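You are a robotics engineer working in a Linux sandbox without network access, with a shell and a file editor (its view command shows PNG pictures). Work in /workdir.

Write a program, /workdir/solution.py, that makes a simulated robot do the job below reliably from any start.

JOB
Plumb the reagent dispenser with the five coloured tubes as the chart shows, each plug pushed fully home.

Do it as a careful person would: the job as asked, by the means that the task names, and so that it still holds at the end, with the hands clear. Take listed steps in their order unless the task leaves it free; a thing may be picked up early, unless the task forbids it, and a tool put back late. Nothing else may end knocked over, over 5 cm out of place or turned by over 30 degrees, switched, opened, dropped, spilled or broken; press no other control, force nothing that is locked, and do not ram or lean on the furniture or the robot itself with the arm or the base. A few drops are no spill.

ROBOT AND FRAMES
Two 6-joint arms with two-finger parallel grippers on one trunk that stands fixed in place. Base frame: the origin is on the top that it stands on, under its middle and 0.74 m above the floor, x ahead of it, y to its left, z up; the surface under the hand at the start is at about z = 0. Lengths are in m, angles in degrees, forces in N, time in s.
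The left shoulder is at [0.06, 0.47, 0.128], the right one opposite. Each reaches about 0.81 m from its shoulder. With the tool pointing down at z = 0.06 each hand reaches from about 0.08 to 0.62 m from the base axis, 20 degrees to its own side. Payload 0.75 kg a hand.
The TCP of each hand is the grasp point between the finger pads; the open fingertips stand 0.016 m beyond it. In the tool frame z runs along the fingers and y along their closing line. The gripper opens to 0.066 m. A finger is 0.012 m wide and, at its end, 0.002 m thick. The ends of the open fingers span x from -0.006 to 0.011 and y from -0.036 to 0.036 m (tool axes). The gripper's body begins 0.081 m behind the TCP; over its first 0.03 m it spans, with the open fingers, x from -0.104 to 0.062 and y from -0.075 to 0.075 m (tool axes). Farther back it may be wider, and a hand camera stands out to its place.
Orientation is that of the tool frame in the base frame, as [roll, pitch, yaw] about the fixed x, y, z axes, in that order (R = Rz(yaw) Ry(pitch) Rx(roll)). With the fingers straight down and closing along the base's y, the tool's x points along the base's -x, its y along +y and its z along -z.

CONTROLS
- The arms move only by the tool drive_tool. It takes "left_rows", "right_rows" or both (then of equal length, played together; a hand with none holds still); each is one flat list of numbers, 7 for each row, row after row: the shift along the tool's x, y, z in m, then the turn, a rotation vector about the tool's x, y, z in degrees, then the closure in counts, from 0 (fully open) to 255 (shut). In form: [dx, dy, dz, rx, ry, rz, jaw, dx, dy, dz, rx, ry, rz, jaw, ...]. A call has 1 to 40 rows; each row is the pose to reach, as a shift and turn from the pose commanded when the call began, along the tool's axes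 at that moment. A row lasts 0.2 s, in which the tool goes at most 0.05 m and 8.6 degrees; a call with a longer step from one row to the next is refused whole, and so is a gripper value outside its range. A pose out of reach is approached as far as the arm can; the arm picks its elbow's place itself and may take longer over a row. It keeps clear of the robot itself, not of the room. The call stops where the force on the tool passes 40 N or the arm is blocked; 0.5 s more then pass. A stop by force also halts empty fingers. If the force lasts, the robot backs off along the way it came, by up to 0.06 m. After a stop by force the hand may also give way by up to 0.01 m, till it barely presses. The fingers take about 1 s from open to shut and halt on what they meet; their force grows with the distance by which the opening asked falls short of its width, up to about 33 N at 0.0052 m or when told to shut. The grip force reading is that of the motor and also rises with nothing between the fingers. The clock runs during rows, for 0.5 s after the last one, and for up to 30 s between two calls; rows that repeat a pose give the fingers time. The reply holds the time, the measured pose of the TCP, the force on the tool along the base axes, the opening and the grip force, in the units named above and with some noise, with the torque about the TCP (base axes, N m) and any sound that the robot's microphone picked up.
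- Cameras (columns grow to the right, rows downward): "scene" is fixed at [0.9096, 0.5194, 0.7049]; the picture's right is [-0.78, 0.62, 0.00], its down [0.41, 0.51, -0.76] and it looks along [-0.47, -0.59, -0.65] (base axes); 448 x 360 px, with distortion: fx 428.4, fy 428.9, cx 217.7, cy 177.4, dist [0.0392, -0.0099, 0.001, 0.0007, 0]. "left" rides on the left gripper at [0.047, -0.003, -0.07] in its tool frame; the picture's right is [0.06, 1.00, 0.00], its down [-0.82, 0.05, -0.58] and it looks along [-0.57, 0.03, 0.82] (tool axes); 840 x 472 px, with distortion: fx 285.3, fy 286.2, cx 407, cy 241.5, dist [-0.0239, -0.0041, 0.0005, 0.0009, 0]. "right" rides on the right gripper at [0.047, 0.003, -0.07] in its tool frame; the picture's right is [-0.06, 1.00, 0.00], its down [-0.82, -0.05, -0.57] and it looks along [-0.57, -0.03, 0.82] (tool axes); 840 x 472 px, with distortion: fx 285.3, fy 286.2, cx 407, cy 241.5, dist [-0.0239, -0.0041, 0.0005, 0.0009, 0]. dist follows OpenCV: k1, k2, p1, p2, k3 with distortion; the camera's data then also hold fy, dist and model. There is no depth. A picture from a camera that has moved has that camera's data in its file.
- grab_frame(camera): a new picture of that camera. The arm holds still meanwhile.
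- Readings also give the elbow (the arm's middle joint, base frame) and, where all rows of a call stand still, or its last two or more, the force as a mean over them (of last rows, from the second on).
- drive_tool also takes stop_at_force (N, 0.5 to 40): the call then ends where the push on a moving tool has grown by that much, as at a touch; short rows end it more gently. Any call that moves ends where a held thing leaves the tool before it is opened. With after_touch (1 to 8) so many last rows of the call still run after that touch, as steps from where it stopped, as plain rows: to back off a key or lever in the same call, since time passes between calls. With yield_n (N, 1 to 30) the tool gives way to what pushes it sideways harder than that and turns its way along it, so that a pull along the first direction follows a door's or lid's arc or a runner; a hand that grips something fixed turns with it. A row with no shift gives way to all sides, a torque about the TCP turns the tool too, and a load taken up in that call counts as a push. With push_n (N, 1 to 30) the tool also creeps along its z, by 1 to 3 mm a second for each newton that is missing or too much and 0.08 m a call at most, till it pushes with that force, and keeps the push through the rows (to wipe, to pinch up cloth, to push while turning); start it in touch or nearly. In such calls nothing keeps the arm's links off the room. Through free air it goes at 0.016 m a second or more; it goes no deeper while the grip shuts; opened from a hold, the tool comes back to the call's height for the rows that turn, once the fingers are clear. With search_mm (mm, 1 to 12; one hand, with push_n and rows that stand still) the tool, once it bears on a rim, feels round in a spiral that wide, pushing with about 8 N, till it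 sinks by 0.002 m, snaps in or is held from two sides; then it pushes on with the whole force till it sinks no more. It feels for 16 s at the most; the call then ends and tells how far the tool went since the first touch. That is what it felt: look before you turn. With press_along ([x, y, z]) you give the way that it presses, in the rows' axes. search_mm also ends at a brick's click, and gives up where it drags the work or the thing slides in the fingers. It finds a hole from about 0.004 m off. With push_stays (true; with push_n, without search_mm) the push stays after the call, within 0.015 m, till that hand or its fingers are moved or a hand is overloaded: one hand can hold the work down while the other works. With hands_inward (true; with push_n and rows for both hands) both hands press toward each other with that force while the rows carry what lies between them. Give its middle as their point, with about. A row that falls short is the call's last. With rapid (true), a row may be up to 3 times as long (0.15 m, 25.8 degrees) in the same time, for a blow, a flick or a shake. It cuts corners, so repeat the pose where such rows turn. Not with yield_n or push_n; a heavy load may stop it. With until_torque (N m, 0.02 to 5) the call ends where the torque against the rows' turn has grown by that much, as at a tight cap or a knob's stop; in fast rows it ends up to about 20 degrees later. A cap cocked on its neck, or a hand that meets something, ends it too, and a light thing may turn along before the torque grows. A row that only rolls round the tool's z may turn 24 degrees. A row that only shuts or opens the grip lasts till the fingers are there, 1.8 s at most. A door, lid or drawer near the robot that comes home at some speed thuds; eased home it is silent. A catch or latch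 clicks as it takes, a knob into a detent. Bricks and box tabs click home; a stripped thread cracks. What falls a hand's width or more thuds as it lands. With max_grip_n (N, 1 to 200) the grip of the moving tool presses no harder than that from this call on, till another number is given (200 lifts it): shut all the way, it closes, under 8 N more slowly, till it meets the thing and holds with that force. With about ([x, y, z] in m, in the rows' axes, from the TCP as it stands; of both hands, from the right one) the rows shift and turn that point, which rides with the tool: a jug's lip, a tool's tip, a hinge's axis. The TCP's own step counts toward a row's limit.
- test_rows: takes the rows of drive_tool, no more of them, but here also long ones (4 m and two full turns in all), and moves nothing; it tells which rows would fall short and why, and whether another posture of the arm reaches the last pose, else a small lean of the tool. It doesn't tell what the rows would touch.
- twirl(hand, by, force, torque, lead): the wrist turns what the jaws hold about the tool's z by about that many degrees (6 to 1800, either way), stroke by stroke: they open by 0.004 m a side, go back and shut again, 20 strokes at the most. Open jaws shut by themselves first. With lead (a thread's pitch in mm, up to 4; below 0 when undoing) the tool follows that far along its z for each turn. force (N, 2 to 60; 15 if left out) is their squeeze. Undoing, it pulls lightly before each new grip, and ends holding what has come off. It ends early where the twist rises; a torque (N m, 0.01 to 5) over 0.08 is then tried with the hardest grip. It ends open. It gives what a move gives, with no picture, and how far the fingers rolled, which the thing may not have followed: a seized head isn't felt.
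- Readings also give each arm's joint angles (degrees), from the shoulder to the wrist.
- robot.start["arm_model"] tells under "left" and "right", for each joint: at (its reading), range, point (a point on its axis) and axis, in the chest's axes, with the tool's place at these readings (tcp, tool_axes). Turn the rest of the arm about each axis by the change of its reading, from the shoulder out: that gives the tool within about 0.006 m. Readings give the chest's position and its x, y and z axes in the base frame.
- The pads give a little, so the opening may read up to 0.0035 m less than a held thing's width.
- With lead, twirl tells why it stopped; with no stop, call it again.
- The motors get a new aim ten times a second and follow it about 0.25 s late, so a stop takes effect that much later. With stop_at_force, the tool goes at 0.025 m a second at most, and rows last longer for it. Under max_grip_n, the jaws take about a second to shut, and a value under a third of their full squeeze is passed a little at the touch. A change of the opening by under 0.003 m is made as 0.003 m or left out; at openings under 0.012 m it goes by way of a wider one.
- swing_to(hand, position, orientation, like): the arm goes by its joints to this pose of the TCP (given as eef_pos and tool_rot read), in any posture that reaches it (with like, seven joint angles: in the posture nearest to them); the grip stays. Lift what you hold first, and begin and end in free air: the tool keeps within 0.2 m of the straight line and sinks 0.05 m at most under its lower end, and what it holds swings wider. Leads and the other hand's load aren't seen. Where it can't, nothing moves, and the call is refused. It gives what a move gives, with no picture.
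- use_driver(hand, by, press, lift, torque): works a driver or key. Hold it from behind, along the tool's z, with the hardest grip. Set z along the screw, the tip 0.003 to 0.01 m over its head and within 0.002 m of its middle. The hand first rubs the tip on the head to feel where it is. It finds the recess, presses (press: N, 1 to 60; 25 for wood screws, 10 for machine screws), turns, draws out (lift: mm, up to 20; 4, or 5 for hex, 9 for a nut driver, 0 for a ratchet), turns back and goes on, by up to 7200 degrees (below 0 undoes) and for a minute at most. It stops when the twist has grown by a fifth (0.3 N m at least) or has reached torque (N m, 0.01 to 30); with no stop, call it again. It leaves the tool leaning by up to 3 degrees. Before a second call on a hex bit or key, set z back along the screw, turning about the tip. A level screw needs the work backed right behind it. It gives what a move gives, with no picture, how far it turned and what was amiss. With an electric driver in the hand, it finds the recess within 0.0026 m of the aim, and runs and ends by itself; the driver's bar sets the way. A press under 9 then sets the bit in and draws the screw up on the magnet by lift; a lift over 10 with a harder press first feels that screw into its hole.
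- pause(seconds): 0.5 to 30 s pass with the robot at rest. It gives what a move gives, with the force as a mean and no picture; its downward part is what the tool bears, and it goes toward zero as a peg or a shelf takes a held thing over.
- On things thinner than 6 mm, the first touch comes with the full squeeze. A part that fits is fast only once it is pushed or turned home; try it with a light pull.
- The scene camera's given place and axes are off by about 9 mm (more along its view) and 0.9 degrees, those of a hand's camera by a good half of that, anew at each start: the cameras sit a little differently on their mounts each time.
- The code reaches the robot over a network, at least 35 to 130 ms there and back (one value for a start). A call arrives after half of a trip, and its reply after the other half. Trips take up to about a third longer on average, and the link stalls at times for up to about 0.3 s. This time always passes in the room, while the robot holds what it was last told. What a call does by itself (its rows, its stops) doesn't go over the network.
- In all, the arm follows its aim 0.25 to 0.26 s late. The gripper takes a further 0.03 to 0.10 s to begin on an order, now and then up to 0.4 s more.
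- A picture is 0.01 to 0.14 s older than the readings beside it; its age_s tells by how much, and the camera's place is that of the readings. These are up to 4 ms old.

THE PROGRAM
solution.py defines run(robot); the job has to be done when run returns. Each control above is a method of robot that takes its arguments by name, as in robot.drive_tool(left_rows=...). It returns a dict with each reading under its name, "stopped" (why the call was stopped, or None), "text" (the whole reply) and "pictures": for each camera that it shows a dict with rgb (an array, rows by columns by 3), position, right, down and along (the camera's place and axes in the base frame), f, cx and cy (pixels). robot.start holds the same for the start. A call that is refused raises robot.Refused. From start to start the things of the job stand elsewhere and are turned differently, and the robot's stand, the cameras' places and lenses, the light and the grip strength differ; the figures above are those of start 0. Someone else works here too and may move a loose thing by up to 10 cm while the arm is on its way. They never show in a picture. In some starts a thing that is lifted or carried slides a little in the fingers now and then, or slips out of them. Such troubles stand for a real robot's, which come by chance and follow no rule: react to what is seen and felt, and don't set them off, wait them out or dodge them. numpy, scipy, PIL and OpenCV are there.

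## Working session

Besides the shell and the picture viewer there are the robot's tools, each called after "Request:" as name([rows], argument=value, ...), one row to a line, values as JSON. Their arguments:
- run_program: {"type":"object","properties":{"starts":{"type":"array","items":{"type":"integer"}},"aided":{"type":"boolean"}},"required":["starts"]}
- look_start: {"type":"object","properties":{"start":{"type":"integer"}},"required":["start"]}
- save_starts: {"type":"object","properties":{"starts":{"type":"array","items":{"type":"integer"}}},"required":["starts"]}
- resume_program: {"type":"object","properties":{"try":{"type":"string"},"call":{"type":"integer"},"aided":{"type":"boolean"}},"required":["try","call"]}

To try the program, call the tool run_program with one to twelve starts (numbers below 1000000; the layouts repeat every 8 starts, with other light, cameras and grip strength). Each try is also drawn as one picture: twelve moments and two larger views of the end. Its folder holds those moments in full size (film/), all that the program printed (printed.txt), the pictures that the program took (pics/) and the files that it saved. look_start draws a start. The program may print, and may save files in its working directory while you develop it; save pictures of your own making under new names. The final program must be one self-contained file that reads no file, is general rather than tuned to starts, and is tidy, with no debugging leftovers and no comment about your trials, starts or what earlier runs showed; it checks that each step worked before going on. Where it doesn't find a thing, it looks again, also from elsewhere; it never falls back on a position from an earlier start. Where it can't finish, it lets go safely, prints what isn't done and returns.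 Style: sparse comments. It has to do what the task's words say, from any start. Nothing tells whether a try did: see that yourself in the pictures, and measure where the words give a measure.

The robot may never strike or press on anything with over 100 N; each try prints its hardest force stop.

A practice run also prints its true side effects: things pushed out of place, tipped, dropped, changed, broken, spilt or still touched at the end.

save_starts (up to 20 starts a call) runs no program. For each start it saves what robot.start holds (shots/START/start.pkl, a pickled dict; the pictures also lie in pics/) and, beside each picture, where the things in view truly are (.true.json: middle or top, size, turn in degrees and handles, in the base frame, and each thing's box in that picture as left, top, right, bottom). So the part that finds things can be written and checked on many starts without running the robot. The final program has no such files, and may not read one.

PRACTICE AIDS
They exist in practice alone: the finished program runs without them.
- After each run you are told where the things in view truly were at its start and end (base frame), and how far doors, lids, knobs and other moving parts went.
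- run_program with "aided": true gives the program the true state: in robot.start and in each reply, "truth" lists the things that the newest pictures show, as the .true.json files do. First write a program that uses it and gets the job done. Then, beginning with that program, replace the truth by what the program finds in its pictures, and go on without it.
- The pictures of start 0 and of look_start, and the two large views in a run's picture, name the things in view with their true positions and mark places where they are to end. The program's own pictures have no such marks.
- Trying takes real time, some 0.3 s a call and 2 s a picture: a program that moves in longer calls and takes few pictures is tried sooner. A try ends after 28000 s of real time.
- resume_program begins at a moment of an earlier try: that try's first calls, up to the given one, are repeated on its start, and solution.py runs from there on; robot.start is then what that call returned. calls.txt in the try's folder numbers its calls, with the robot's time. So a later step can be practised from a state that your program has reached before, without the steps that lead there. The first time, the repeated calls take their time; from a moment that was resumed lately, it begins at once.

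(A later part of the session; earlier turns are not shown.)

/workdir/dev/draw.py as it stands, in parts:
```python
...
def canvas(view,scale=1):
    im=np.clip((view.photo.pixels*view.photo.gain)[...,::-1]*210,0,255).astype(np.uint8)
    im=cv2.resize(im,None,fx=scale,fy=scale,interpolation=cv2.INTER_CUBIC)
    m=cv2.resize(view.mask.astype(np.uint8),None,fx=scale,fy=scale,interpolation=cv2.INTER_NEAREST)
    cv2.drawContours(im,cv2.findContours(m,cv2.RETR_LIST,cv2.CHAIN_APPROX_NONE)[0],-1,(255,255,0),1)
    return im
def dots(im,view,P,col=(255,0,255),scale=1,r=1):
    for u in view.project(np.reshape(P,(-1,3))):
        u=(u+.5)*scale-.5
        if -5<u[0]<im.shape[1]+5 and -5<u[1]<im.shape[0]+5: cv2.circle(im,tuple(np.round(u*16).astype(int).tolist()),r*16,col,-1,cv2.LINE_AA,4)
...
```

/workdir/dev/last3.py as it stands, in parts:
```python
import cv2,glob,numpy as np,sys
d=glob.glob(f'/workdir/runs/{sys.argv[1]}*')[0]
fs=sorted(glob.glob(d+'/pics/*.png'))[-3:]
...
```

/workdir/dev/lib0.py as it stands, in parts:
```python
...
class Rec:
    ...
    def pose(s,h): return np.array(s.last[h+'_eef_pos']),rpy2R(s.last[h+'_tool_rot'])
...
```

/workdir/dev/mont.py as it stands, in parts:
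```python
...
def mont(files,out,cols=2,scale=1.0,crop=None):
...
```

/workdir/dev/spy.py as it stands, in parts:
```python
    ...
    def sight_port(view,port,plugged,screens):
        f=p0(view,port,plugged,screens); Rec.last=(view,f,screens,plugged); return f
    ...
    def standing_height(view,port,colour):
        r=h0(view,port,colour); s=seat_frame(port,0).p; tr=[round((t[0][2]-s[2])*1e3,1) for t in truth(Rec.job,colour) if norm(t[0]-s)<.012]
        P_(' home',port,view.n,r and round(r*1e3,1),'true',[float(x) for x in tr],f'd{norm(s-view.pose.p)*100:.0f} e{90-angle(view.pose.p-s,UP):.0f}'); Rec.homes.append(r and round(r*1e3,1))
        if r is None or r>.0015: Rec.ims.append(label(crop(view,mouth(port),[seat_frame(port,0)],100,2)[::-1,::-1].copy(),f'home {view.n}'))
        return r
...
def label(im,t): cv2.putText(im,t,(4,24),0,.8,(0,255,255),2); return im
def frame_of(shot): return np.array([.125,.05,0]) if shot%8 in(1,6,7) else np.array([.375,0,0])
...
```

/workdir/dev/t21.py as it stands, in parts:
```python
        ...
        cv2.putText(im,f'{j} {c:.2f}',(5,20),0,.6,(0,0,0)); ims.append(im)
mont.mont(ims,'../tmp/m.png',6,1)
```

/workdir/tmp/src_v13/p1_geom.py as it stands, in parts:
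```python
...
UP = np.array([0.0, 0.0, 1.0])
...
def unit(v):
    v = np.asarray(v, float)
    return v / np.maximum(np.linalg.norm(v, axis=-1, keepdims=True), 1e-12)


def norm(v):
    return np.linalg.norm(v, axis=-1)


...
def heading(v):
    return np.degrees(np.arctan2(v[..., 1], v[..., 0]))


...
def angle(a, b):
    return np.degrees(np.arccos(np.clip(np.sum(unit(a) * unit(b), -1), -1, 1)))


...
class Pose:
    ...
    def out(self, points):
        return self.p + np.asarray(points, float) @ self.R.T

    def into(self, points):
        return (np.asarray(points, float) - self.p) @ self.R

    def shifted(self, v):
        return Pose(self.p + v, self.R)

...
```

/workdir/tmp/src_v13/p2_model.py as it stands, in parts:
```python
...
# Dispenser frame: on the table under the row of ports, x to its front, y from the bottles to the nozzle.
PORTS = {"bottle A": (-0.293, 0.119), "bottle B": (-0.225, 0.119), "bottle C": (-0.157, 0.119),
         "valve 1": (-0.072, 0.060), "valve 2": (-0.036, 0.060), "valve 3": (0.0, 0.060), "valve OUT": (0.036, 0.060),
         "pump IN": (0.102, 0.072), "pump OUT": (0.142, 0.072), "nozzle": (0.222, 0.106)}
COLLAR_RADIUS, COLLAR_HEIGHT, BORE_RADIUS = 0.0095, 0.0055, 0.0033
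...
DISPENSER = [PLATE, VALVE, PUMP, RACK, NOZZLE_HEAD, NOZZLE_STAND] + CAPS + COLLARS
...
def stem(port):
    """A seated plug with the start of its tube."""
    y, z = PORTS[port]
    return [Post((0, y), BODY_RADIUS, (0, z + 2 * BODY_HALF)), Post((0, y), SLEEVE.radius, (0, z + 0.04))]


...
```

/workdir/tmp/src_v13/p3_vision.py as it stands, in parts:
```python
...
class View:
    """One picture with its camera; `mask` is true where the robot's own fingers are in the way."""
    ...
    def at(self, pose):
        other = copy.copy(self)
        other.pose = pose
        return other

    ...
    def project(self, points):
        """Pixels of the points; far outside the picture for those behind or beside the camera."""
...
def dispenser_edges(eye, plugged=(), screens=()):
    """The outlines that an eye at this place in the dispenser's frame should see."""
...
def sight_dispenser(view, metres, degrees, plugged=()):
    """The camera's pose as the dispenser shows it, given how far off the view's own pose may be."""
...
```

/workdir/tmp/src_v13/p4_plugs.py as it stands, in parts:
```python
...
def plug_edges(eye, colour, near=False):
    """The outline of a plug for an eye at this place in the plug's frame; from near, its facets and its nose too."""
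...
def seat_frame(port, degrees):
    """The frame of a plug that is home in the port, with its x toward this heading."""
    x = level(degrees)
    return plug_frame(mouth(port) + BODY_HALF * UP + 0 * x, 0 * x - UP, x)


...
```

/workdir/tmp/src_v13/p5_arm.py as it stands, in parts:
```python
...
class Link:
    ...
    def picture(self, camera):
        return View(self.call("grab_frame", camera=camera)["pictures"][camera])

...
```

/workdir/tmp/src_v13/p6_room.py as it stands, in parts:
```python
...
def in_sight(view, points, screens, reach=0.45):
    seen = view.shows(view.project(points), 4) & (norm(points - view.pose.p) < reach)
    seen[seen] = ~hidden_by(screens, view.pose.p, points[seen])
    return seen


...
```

View /workdir/tmp/m.png

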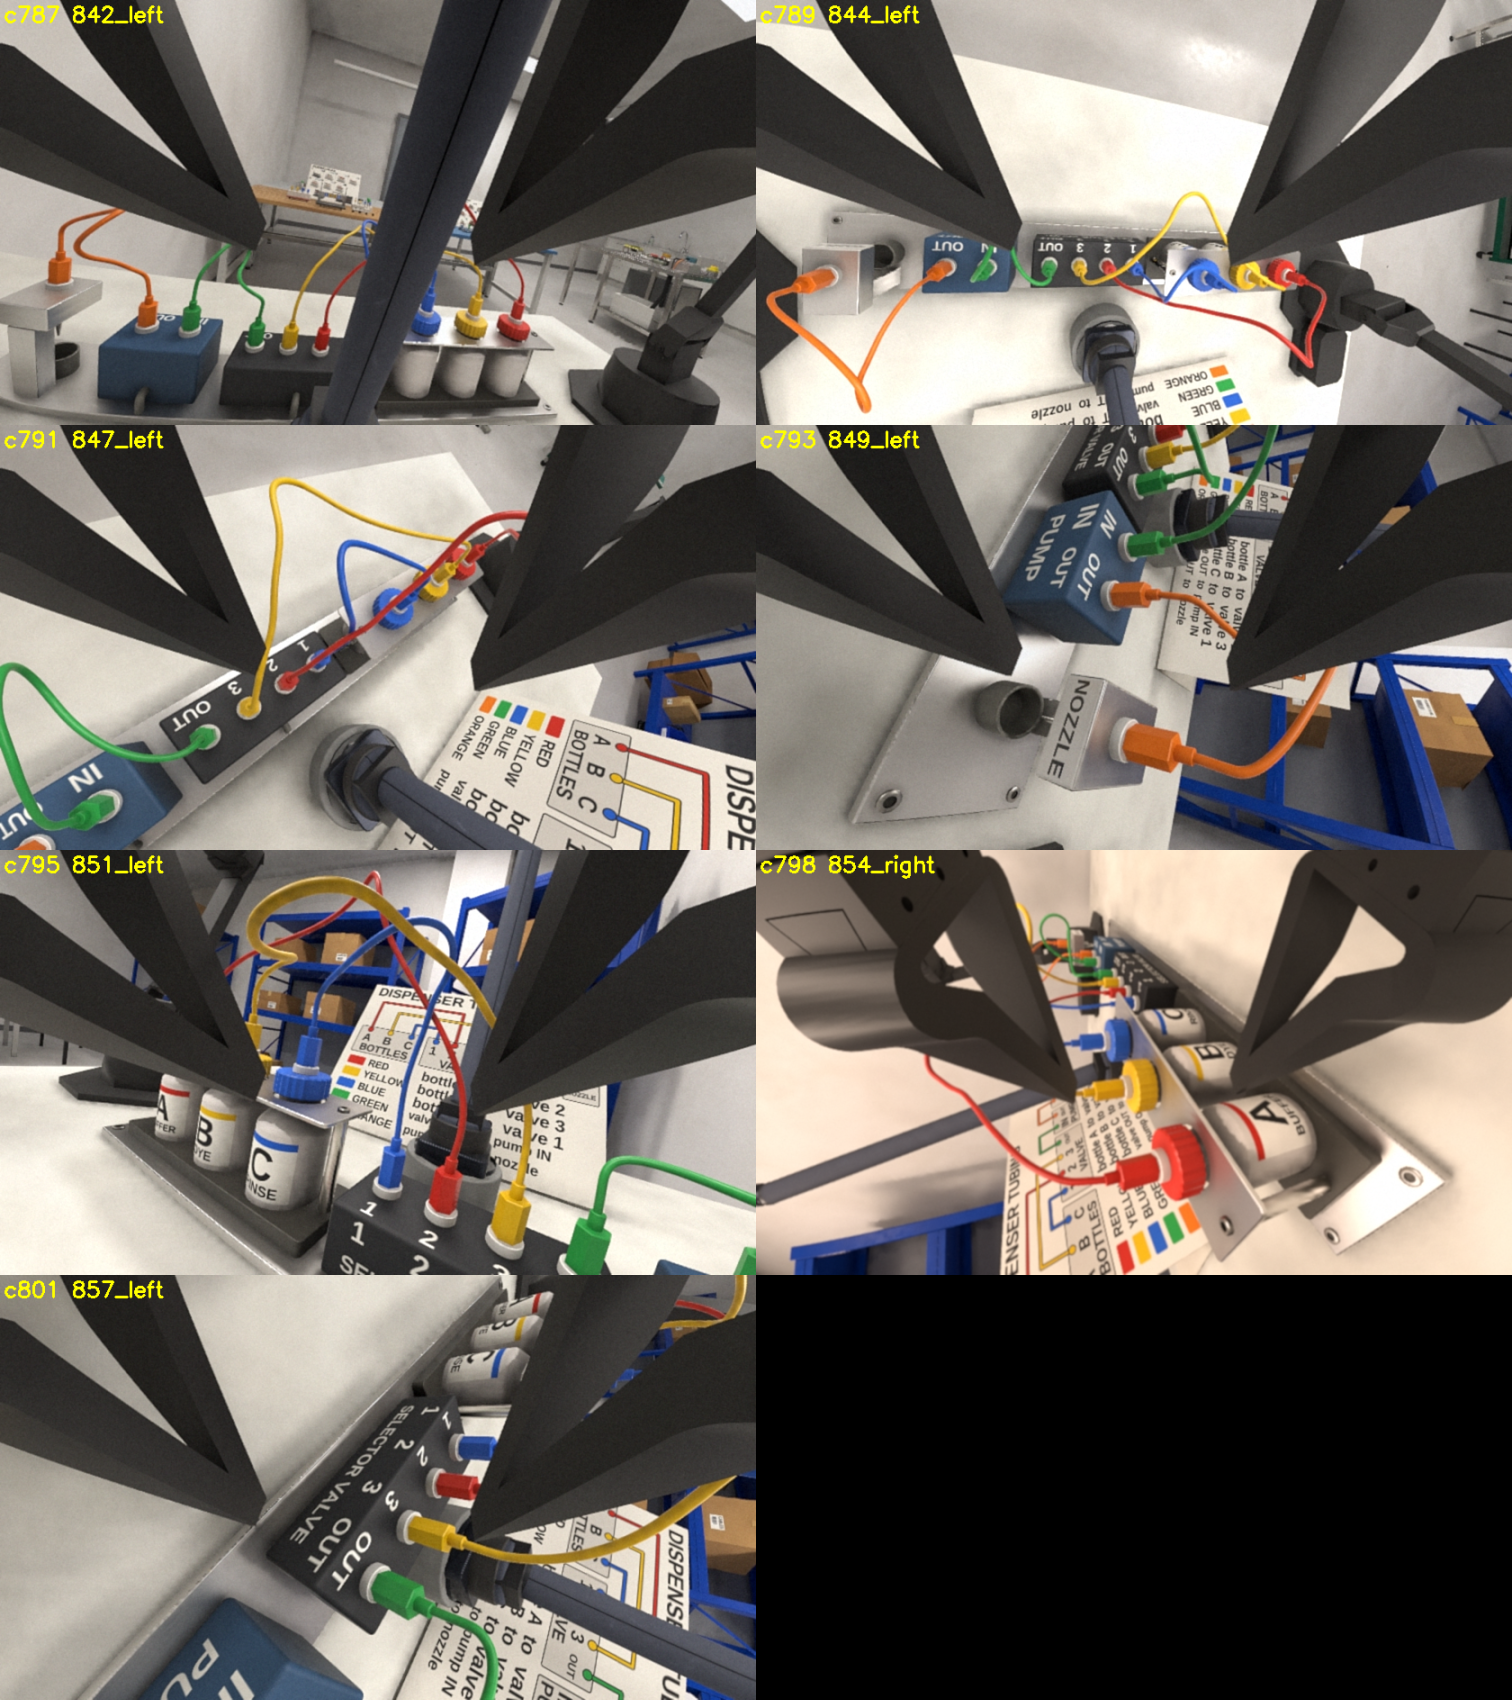

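View /workdir/tmp/m115.png

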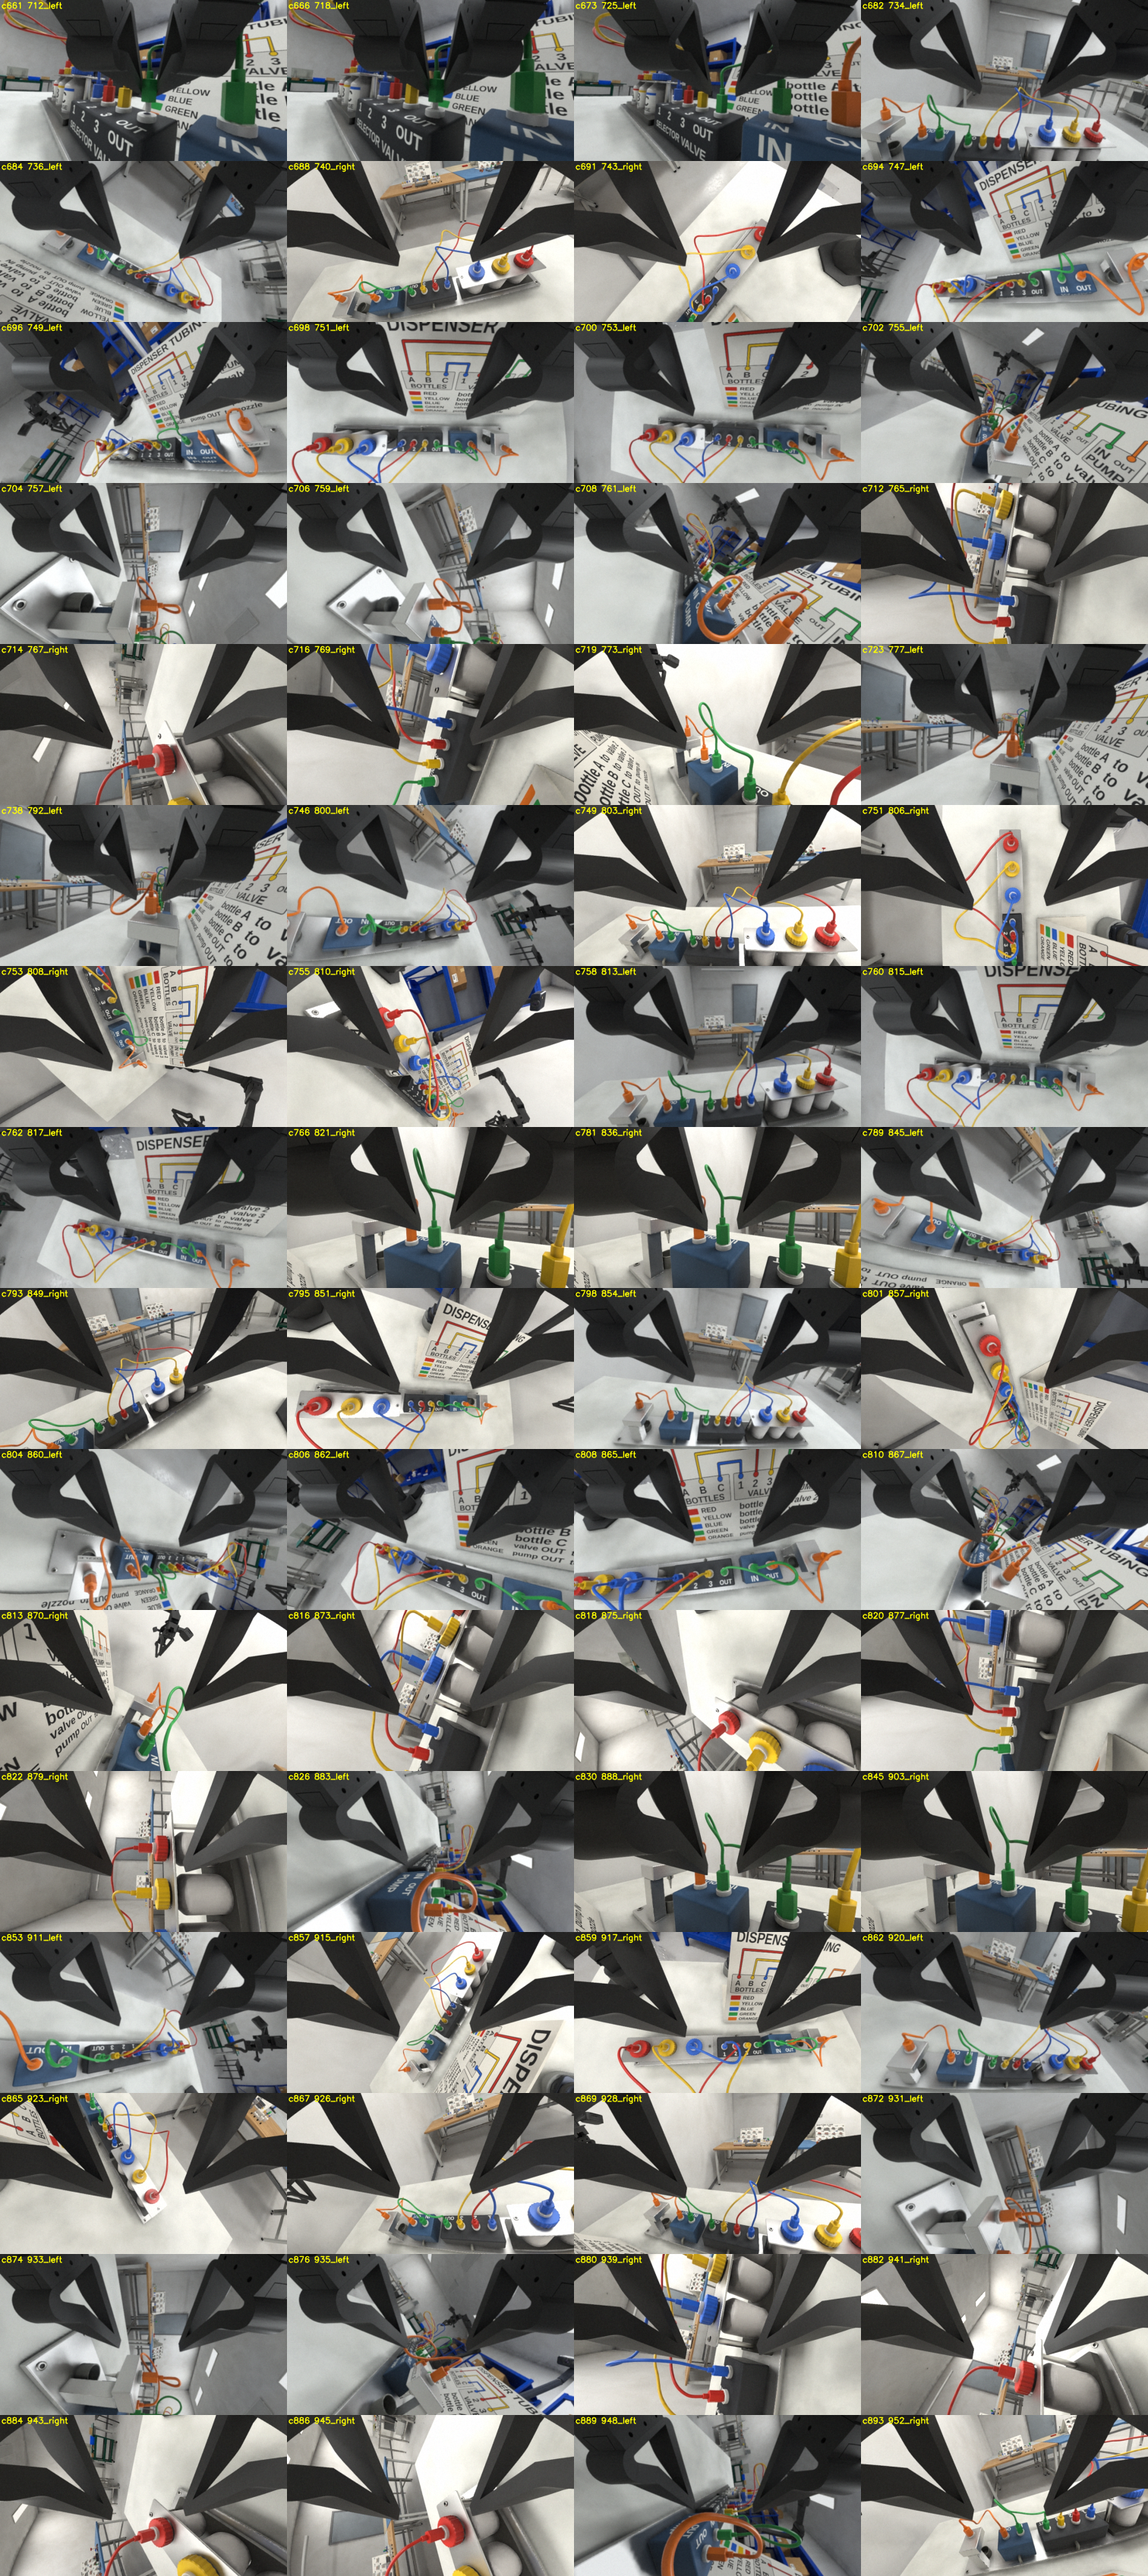

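```bash
cd /workdir/dev; cat bycall.py; sed -n '/^def sight_dispenser/,/^def sight_port/p' ../src/p3_vision.py; sed -n '/^def plug_scores/,/^def /p;/^def refine_any_roll/,/^def /p;/^def plug_edges/,/^def /p' ../src/p4_plugs.py ../src/p3_vision.py; cat ../runs/065_start115/pics/755_left.json
```

```text
"""python bycall.py COLS SCALE run call,call,...  -> tmp/m.png ; calls must be grab_frame calls"""
import sys,glob,os,mont,cv2
d=glob.glob(f'/workdir/runs/{sys.argv[3]}*')[0]
fs=sorted((x for x in glob.glob(d+'/pics/*.png') if '/000_' not in x),key=lambda x:int(os.path.basename(x).split('_')[0]))
if os.path.exists(d+'/skip'): fs=fs[1:]
G=[int(l.split()[0]) for l in open(d+'/calls.txt') if 'grab_frame' in l]
a=sys.argv[4]
want=[c for c in G if int(a.split('-')[0])<=c<=int(a.split('-')[1])] if '-' in a else [int(x) for x in a.split(',')]
ims=[]
for c in want:
    f=fs[G.index(c)]; im=cv2.imread(f); im=im if 'scene' in f else im[::-1,::-1].copy(); cv2.putText(im,f'c{c} '+os.path.basename(f)[:-4],(4,24),0,.8,(0,255,255),2); ims.append(im)
mont.mont(ims,'/workdir/tmp/m.png',int(sys.argv[1]),float(sys.argv[2]))
def sight_dispenser(view, metres, degrees, plugged=()):
    """The camera's pose as the dispenser shows it, given how far off the view's own pose may be."""
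    eye, start = view.pose.p, Pose()
    if degrees > 1.2:
        marks = seen_marks(eye)
        for reach, blur in ((2 * degrees + np.degrees(metres / 0.2), 4), (1.5, 2)):
            g = grid(a=np.linspace(-reach, reach, 13), b=np.linspace(-reach, reach, 13), c=np.linspace(-1, 1, 5) * min(reach, 5),
                     d=np.linspace(-1, 1, 3) * metres * blur / 4)
            turns = turn(np.radians(np.c_[g["a"], g["b"], g["c"]]) @ view.pose.R.T)
            shifts = g["d"][:, None] * view.pose.R[:, 2]
            pixels = {k: view.project(eye + shifts[:, None] + (start.out(p) - eye) @ np.swapaxes(turns, 1, 2)) for k, p in marks.items()}
            best = np.argmax(mark_score(view, pixels, blur) - 0.01 * (g["a"] ** 2 + g["b"] ** 2 + g["c"] ** 2))
            start = Pose(eye + shifts[best], turns[best]) @ start.shifted(-eye)
    return fit_frame([view], lambda e: dispenser_edges(e, plugged), Pose(), eye, spread(metres, degrees), (8, 6, 4, 3, 2, 2), start).as_camera(view.pose)


def sight_port(view, port, plugged, screens):
def plug_edges(eye, colour, near=False):
    """The outline of a plug for an eye at this place in the plug's frame; from near, its facets and its nose too."""
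    ring = hexagon(0)
    following = np.roll(ring, -1, 0)
    facing = unit(ring + following) @ eye > BODY_RADIUS * np.cos(np.pi / 6)
    outline, creases = [], []
    for k in range(6):
        line = (ring[k] + np.linspace(-0.85, 0.85, 12)[:, None] * BODY_HALF * UP, np.tile(UP, (12, 1)))
        if facing[k] or facing[k - 1]:
            (outline if facing[k] != facing[k - 1] else creases).append(line)
        for end in (-1, 1):
            line = (ring[k] + np.linspace(0.12, 0.88, 8)[:, None] * (following[k] - ring[k]) + end * BODY_HALF * UP,
                    np.tile(unit(following[k] - ring[k]), (8, 1)))
            if facing[k] != (end * eye[2] > BODY_HALF):
                outline.append(line)
            elif facing[k] and end * eye[2] > BODY_HALF + 0.06 * norm(eye):
                creases.append(line)
    hull = Post((0, 0), BODY_RADIUS + 0.0005, (-BODY_HALF - 0.001, BODY_HALF + 0.001))
    tail = Post((0, 0), SLEEVE.radius + 0.0008, (SLEEVE.z[0] - 0.004, SLEEVE.z[1]))
    tube = Post((0, 0), TUBE_RADIUS + 0.001, (SLEEVE.z[0] - 0.01, SLEEVE.z[0] - 0.0005))
    layer = f"{colour} tint" if near else colour

    def against(edges, *parts):
        return edges.only(~hidden_by(parts, eye, eye + 3 * (edges.points - eye)))

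    body = against(Edges(*map(np.vstack, zip(*outline or [(np.zeros((0, 3)),) * 2])), np.zeros(3), layer, 1), tail)
    groups = [body.only(~NOSE.hides(eye, body.points)), against(Edges(*post_outline(SLEEVE, eye, 20), layer, 1, 0.5), hull, tube)]
    if near:
        groups.append(against(Edges(*post_outline(NOSE, eye, 20), WHITE, 0, 0.5), hull))
        groups += [Edges(*line, np.zeros(3), SHADE, 0, 0.7) for line in creases]
    return groups


def plug_frame(centre, axis, top=UP):
def plug_scores(view, colour, centres, axes, screens=DISPENSER[1:6]):
    """How well a plug matches at each of these nearby centres with each axis, from -1 to 1."""
    ray = unit(centres[0] - view.pose.p)
    right = unit(np.cross(view.pose.R[:, 1], ray))
    basis = np.array([right, np.cross(ray, right), ray])
    points = centres[:, None] + PATCH.reshape(-1, 2) @ basis[:2]
    uv = view.project(points)
    shown = view.shows(uv) & ~hidden_by(screens, view.pose.p, points[0] - 0.02 * ray)
    return (shown * (2 * sample(view.layer(colour), uv).clip(0, 1) - 1)).astype(np.float32) @ plug_templates(axes @ basis.T).T


def blobs(view, colour):
def refine_any_roll(views, colour, frame, metres, degrees):
    """The better of two close fits: with the hexagon as it is, and turned by half a facet."""
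    rough = refine_plug(views, colour, frame, metres, degrees, (8, 6, 4)).frame
    return max((refine_plug(views, colour, rough @ Pose(R=rz(roll)), metres, degrees, (4, 4, 3, 2, 2), True) for roll in (0, 30)),
               key=lambda fit: fit.match)


def fit_held(view, plug):
{"position": [0.4417, 0.3324, 0.1842], "right": [0.8891, -0.2993, -0.3462], "down": [0.283, -0.2347, 0.9299], "along": [-0.3596, -0.9248, -0.1241], "f": 285.3, "cx": 407.0, "cy": 241.5, "fy": 286.2, "dist": [-0.0239, -0.0041, 0.0005, 0.0009, 0], "model": "radial", "age_s": 0.022}
```

```bash
cd /workdir/dev; cat > k41.py <<'E'
from spy import *
import sys
d=glob.glob(f'/workdir/runs/{sys.argv[1]}*')[0]; F=frame_of(int(d.split('start')[1]))
fs=sorted((x for x in glob.glob(d+'/pics/*.png') if '/000_' not in x),key=lambda x:int(os.path.basename(x).split('_')[0]))
G=[int(l.split()[0]) for l in open(d+'/calls.txt') if 'grab_frame' in l]
plugged={'bottle A':'red','valve 2':'red','bottle B':'yellow','valve 3':'yellow','bottle C':'blue','valve 1':'blue','valve OUT':'green','pump IN':'green','pump OUT':'orange','nozzle':'orange'}
screens=DISPENSER+[p for port in plugged for p in stem(port)]; ims=[]
for c in map(int,sys.argv[2].split(',')):
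    f=fs[G.index(c)]; v=View(picture(d,G.index(c)+1,f[:-4].split('_')[-1])); v.pose=v.pose.shifted(-F)
    fit=sight_dispenser(v,.015,4,plugged); v.pose=fit.frame; fit=sight_dispenser(v,.005,1.5,plugged); v.pose=fit.frame
    for port in sys.argv[3].split(','):
        middle=seat_frame(port,0).p; toward=v.pose.p-middle; front=middle+.012*unit(toward*[1,1,0])+np.array([[-.008],[.008]])*UP
        if in_sight(v,front,screens,.24).all():
            w=v.at(sight_port(v,port,plugged,[]).frame); h=standing_height(w,port,plugged[port])
            print(c,port,fit.found,round(fit.share,2),f'd{norm(toward)*100:.0f} e{90-angle(toward,UP):.0f} hd{heading(toward):.0f}',h and round(h*1e3,1))
            im=canvas(w,5)
            for g in dispenser_edges(w.pose.p,plugged): dots(im,w,g.points,(0,255,0),5)
            S=seat_frame(port,heading(toward))
            for g in plug_edges(S.into(w.pose.p),plugged[port]): dots(im,w,S.out(g.points),(255,0,255),5)
            u=(w.project(middle)*5).astype(int); ims.append(label(cv2.copyMakeBorder(im,300,300,300,300,0)[u[1]+100:u[1]+500,u[0]+100:u[0]+500].copy(),f'{c} {port} {h and round(h*1e3,1)}'))
mont.mont(ims[:20],'../tmp/m.png',5,.8)
E
python k41.py 065_start115 702,704,706,708,719,810,813,826,872,874,876,889,893 "nozzle,pump OUT,pump IN"
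```

```text
704 nozzle 10 0.06 d12 e4 hd124 None
706 nozzle 22 0.12 d13 e28 hd126 None
706 pump OUT 22 0.12 d21 e27 hd111 None
706 pump IN 22 0.12 d24 e23 hd107 None
708 pump OUT 85 0.22 d16 e26 hd39 None
708 pump IN 85 0.22 d19 e22 hd50 None
719 pump OUT 64 0.36 d21 e19 hd-119 -0.1
719 pump IN 64 0.36 d18 e23 hd-126 -1.1
810 nozzle 43 0.12 d13 e24 hd46 None
810 pump OUT 43 0.12 d20 e25 hd63 None
810 pump IN 43 0.12 d24 e21 hd68 None
813 nozzle 45 0.38 d25 e11 hd-102 7.1
813 pump OUT 45 0.38 d19 e26 hd-108 0.5
813 pump IN 45 0.38 d15 e32 hd-113 -0.7
826 pump OUT 14 0.04 d10 e9 hd44 None
826 pump IN 14 0.04 d14 e7 hd56 None
872 nozzle 30 0.14 d15 e21 hd145 None
872 pump OUT 30 0.14 d21 e24 hd125 None
872 pump IN 30 0.14 d25 e21 hd119 None
874 nozzle 18 0.08 d14 e10 hd129 None
876 nozzle 43 0.15 d16 e8 hd62 None
876 pump OUT 43 0.15 d24 e14 hd71 None
889 pump OUT 12 0.04 d9 e17 hd43 None
889 pump IN 12 0.04 d12 e12 hd57 None
```

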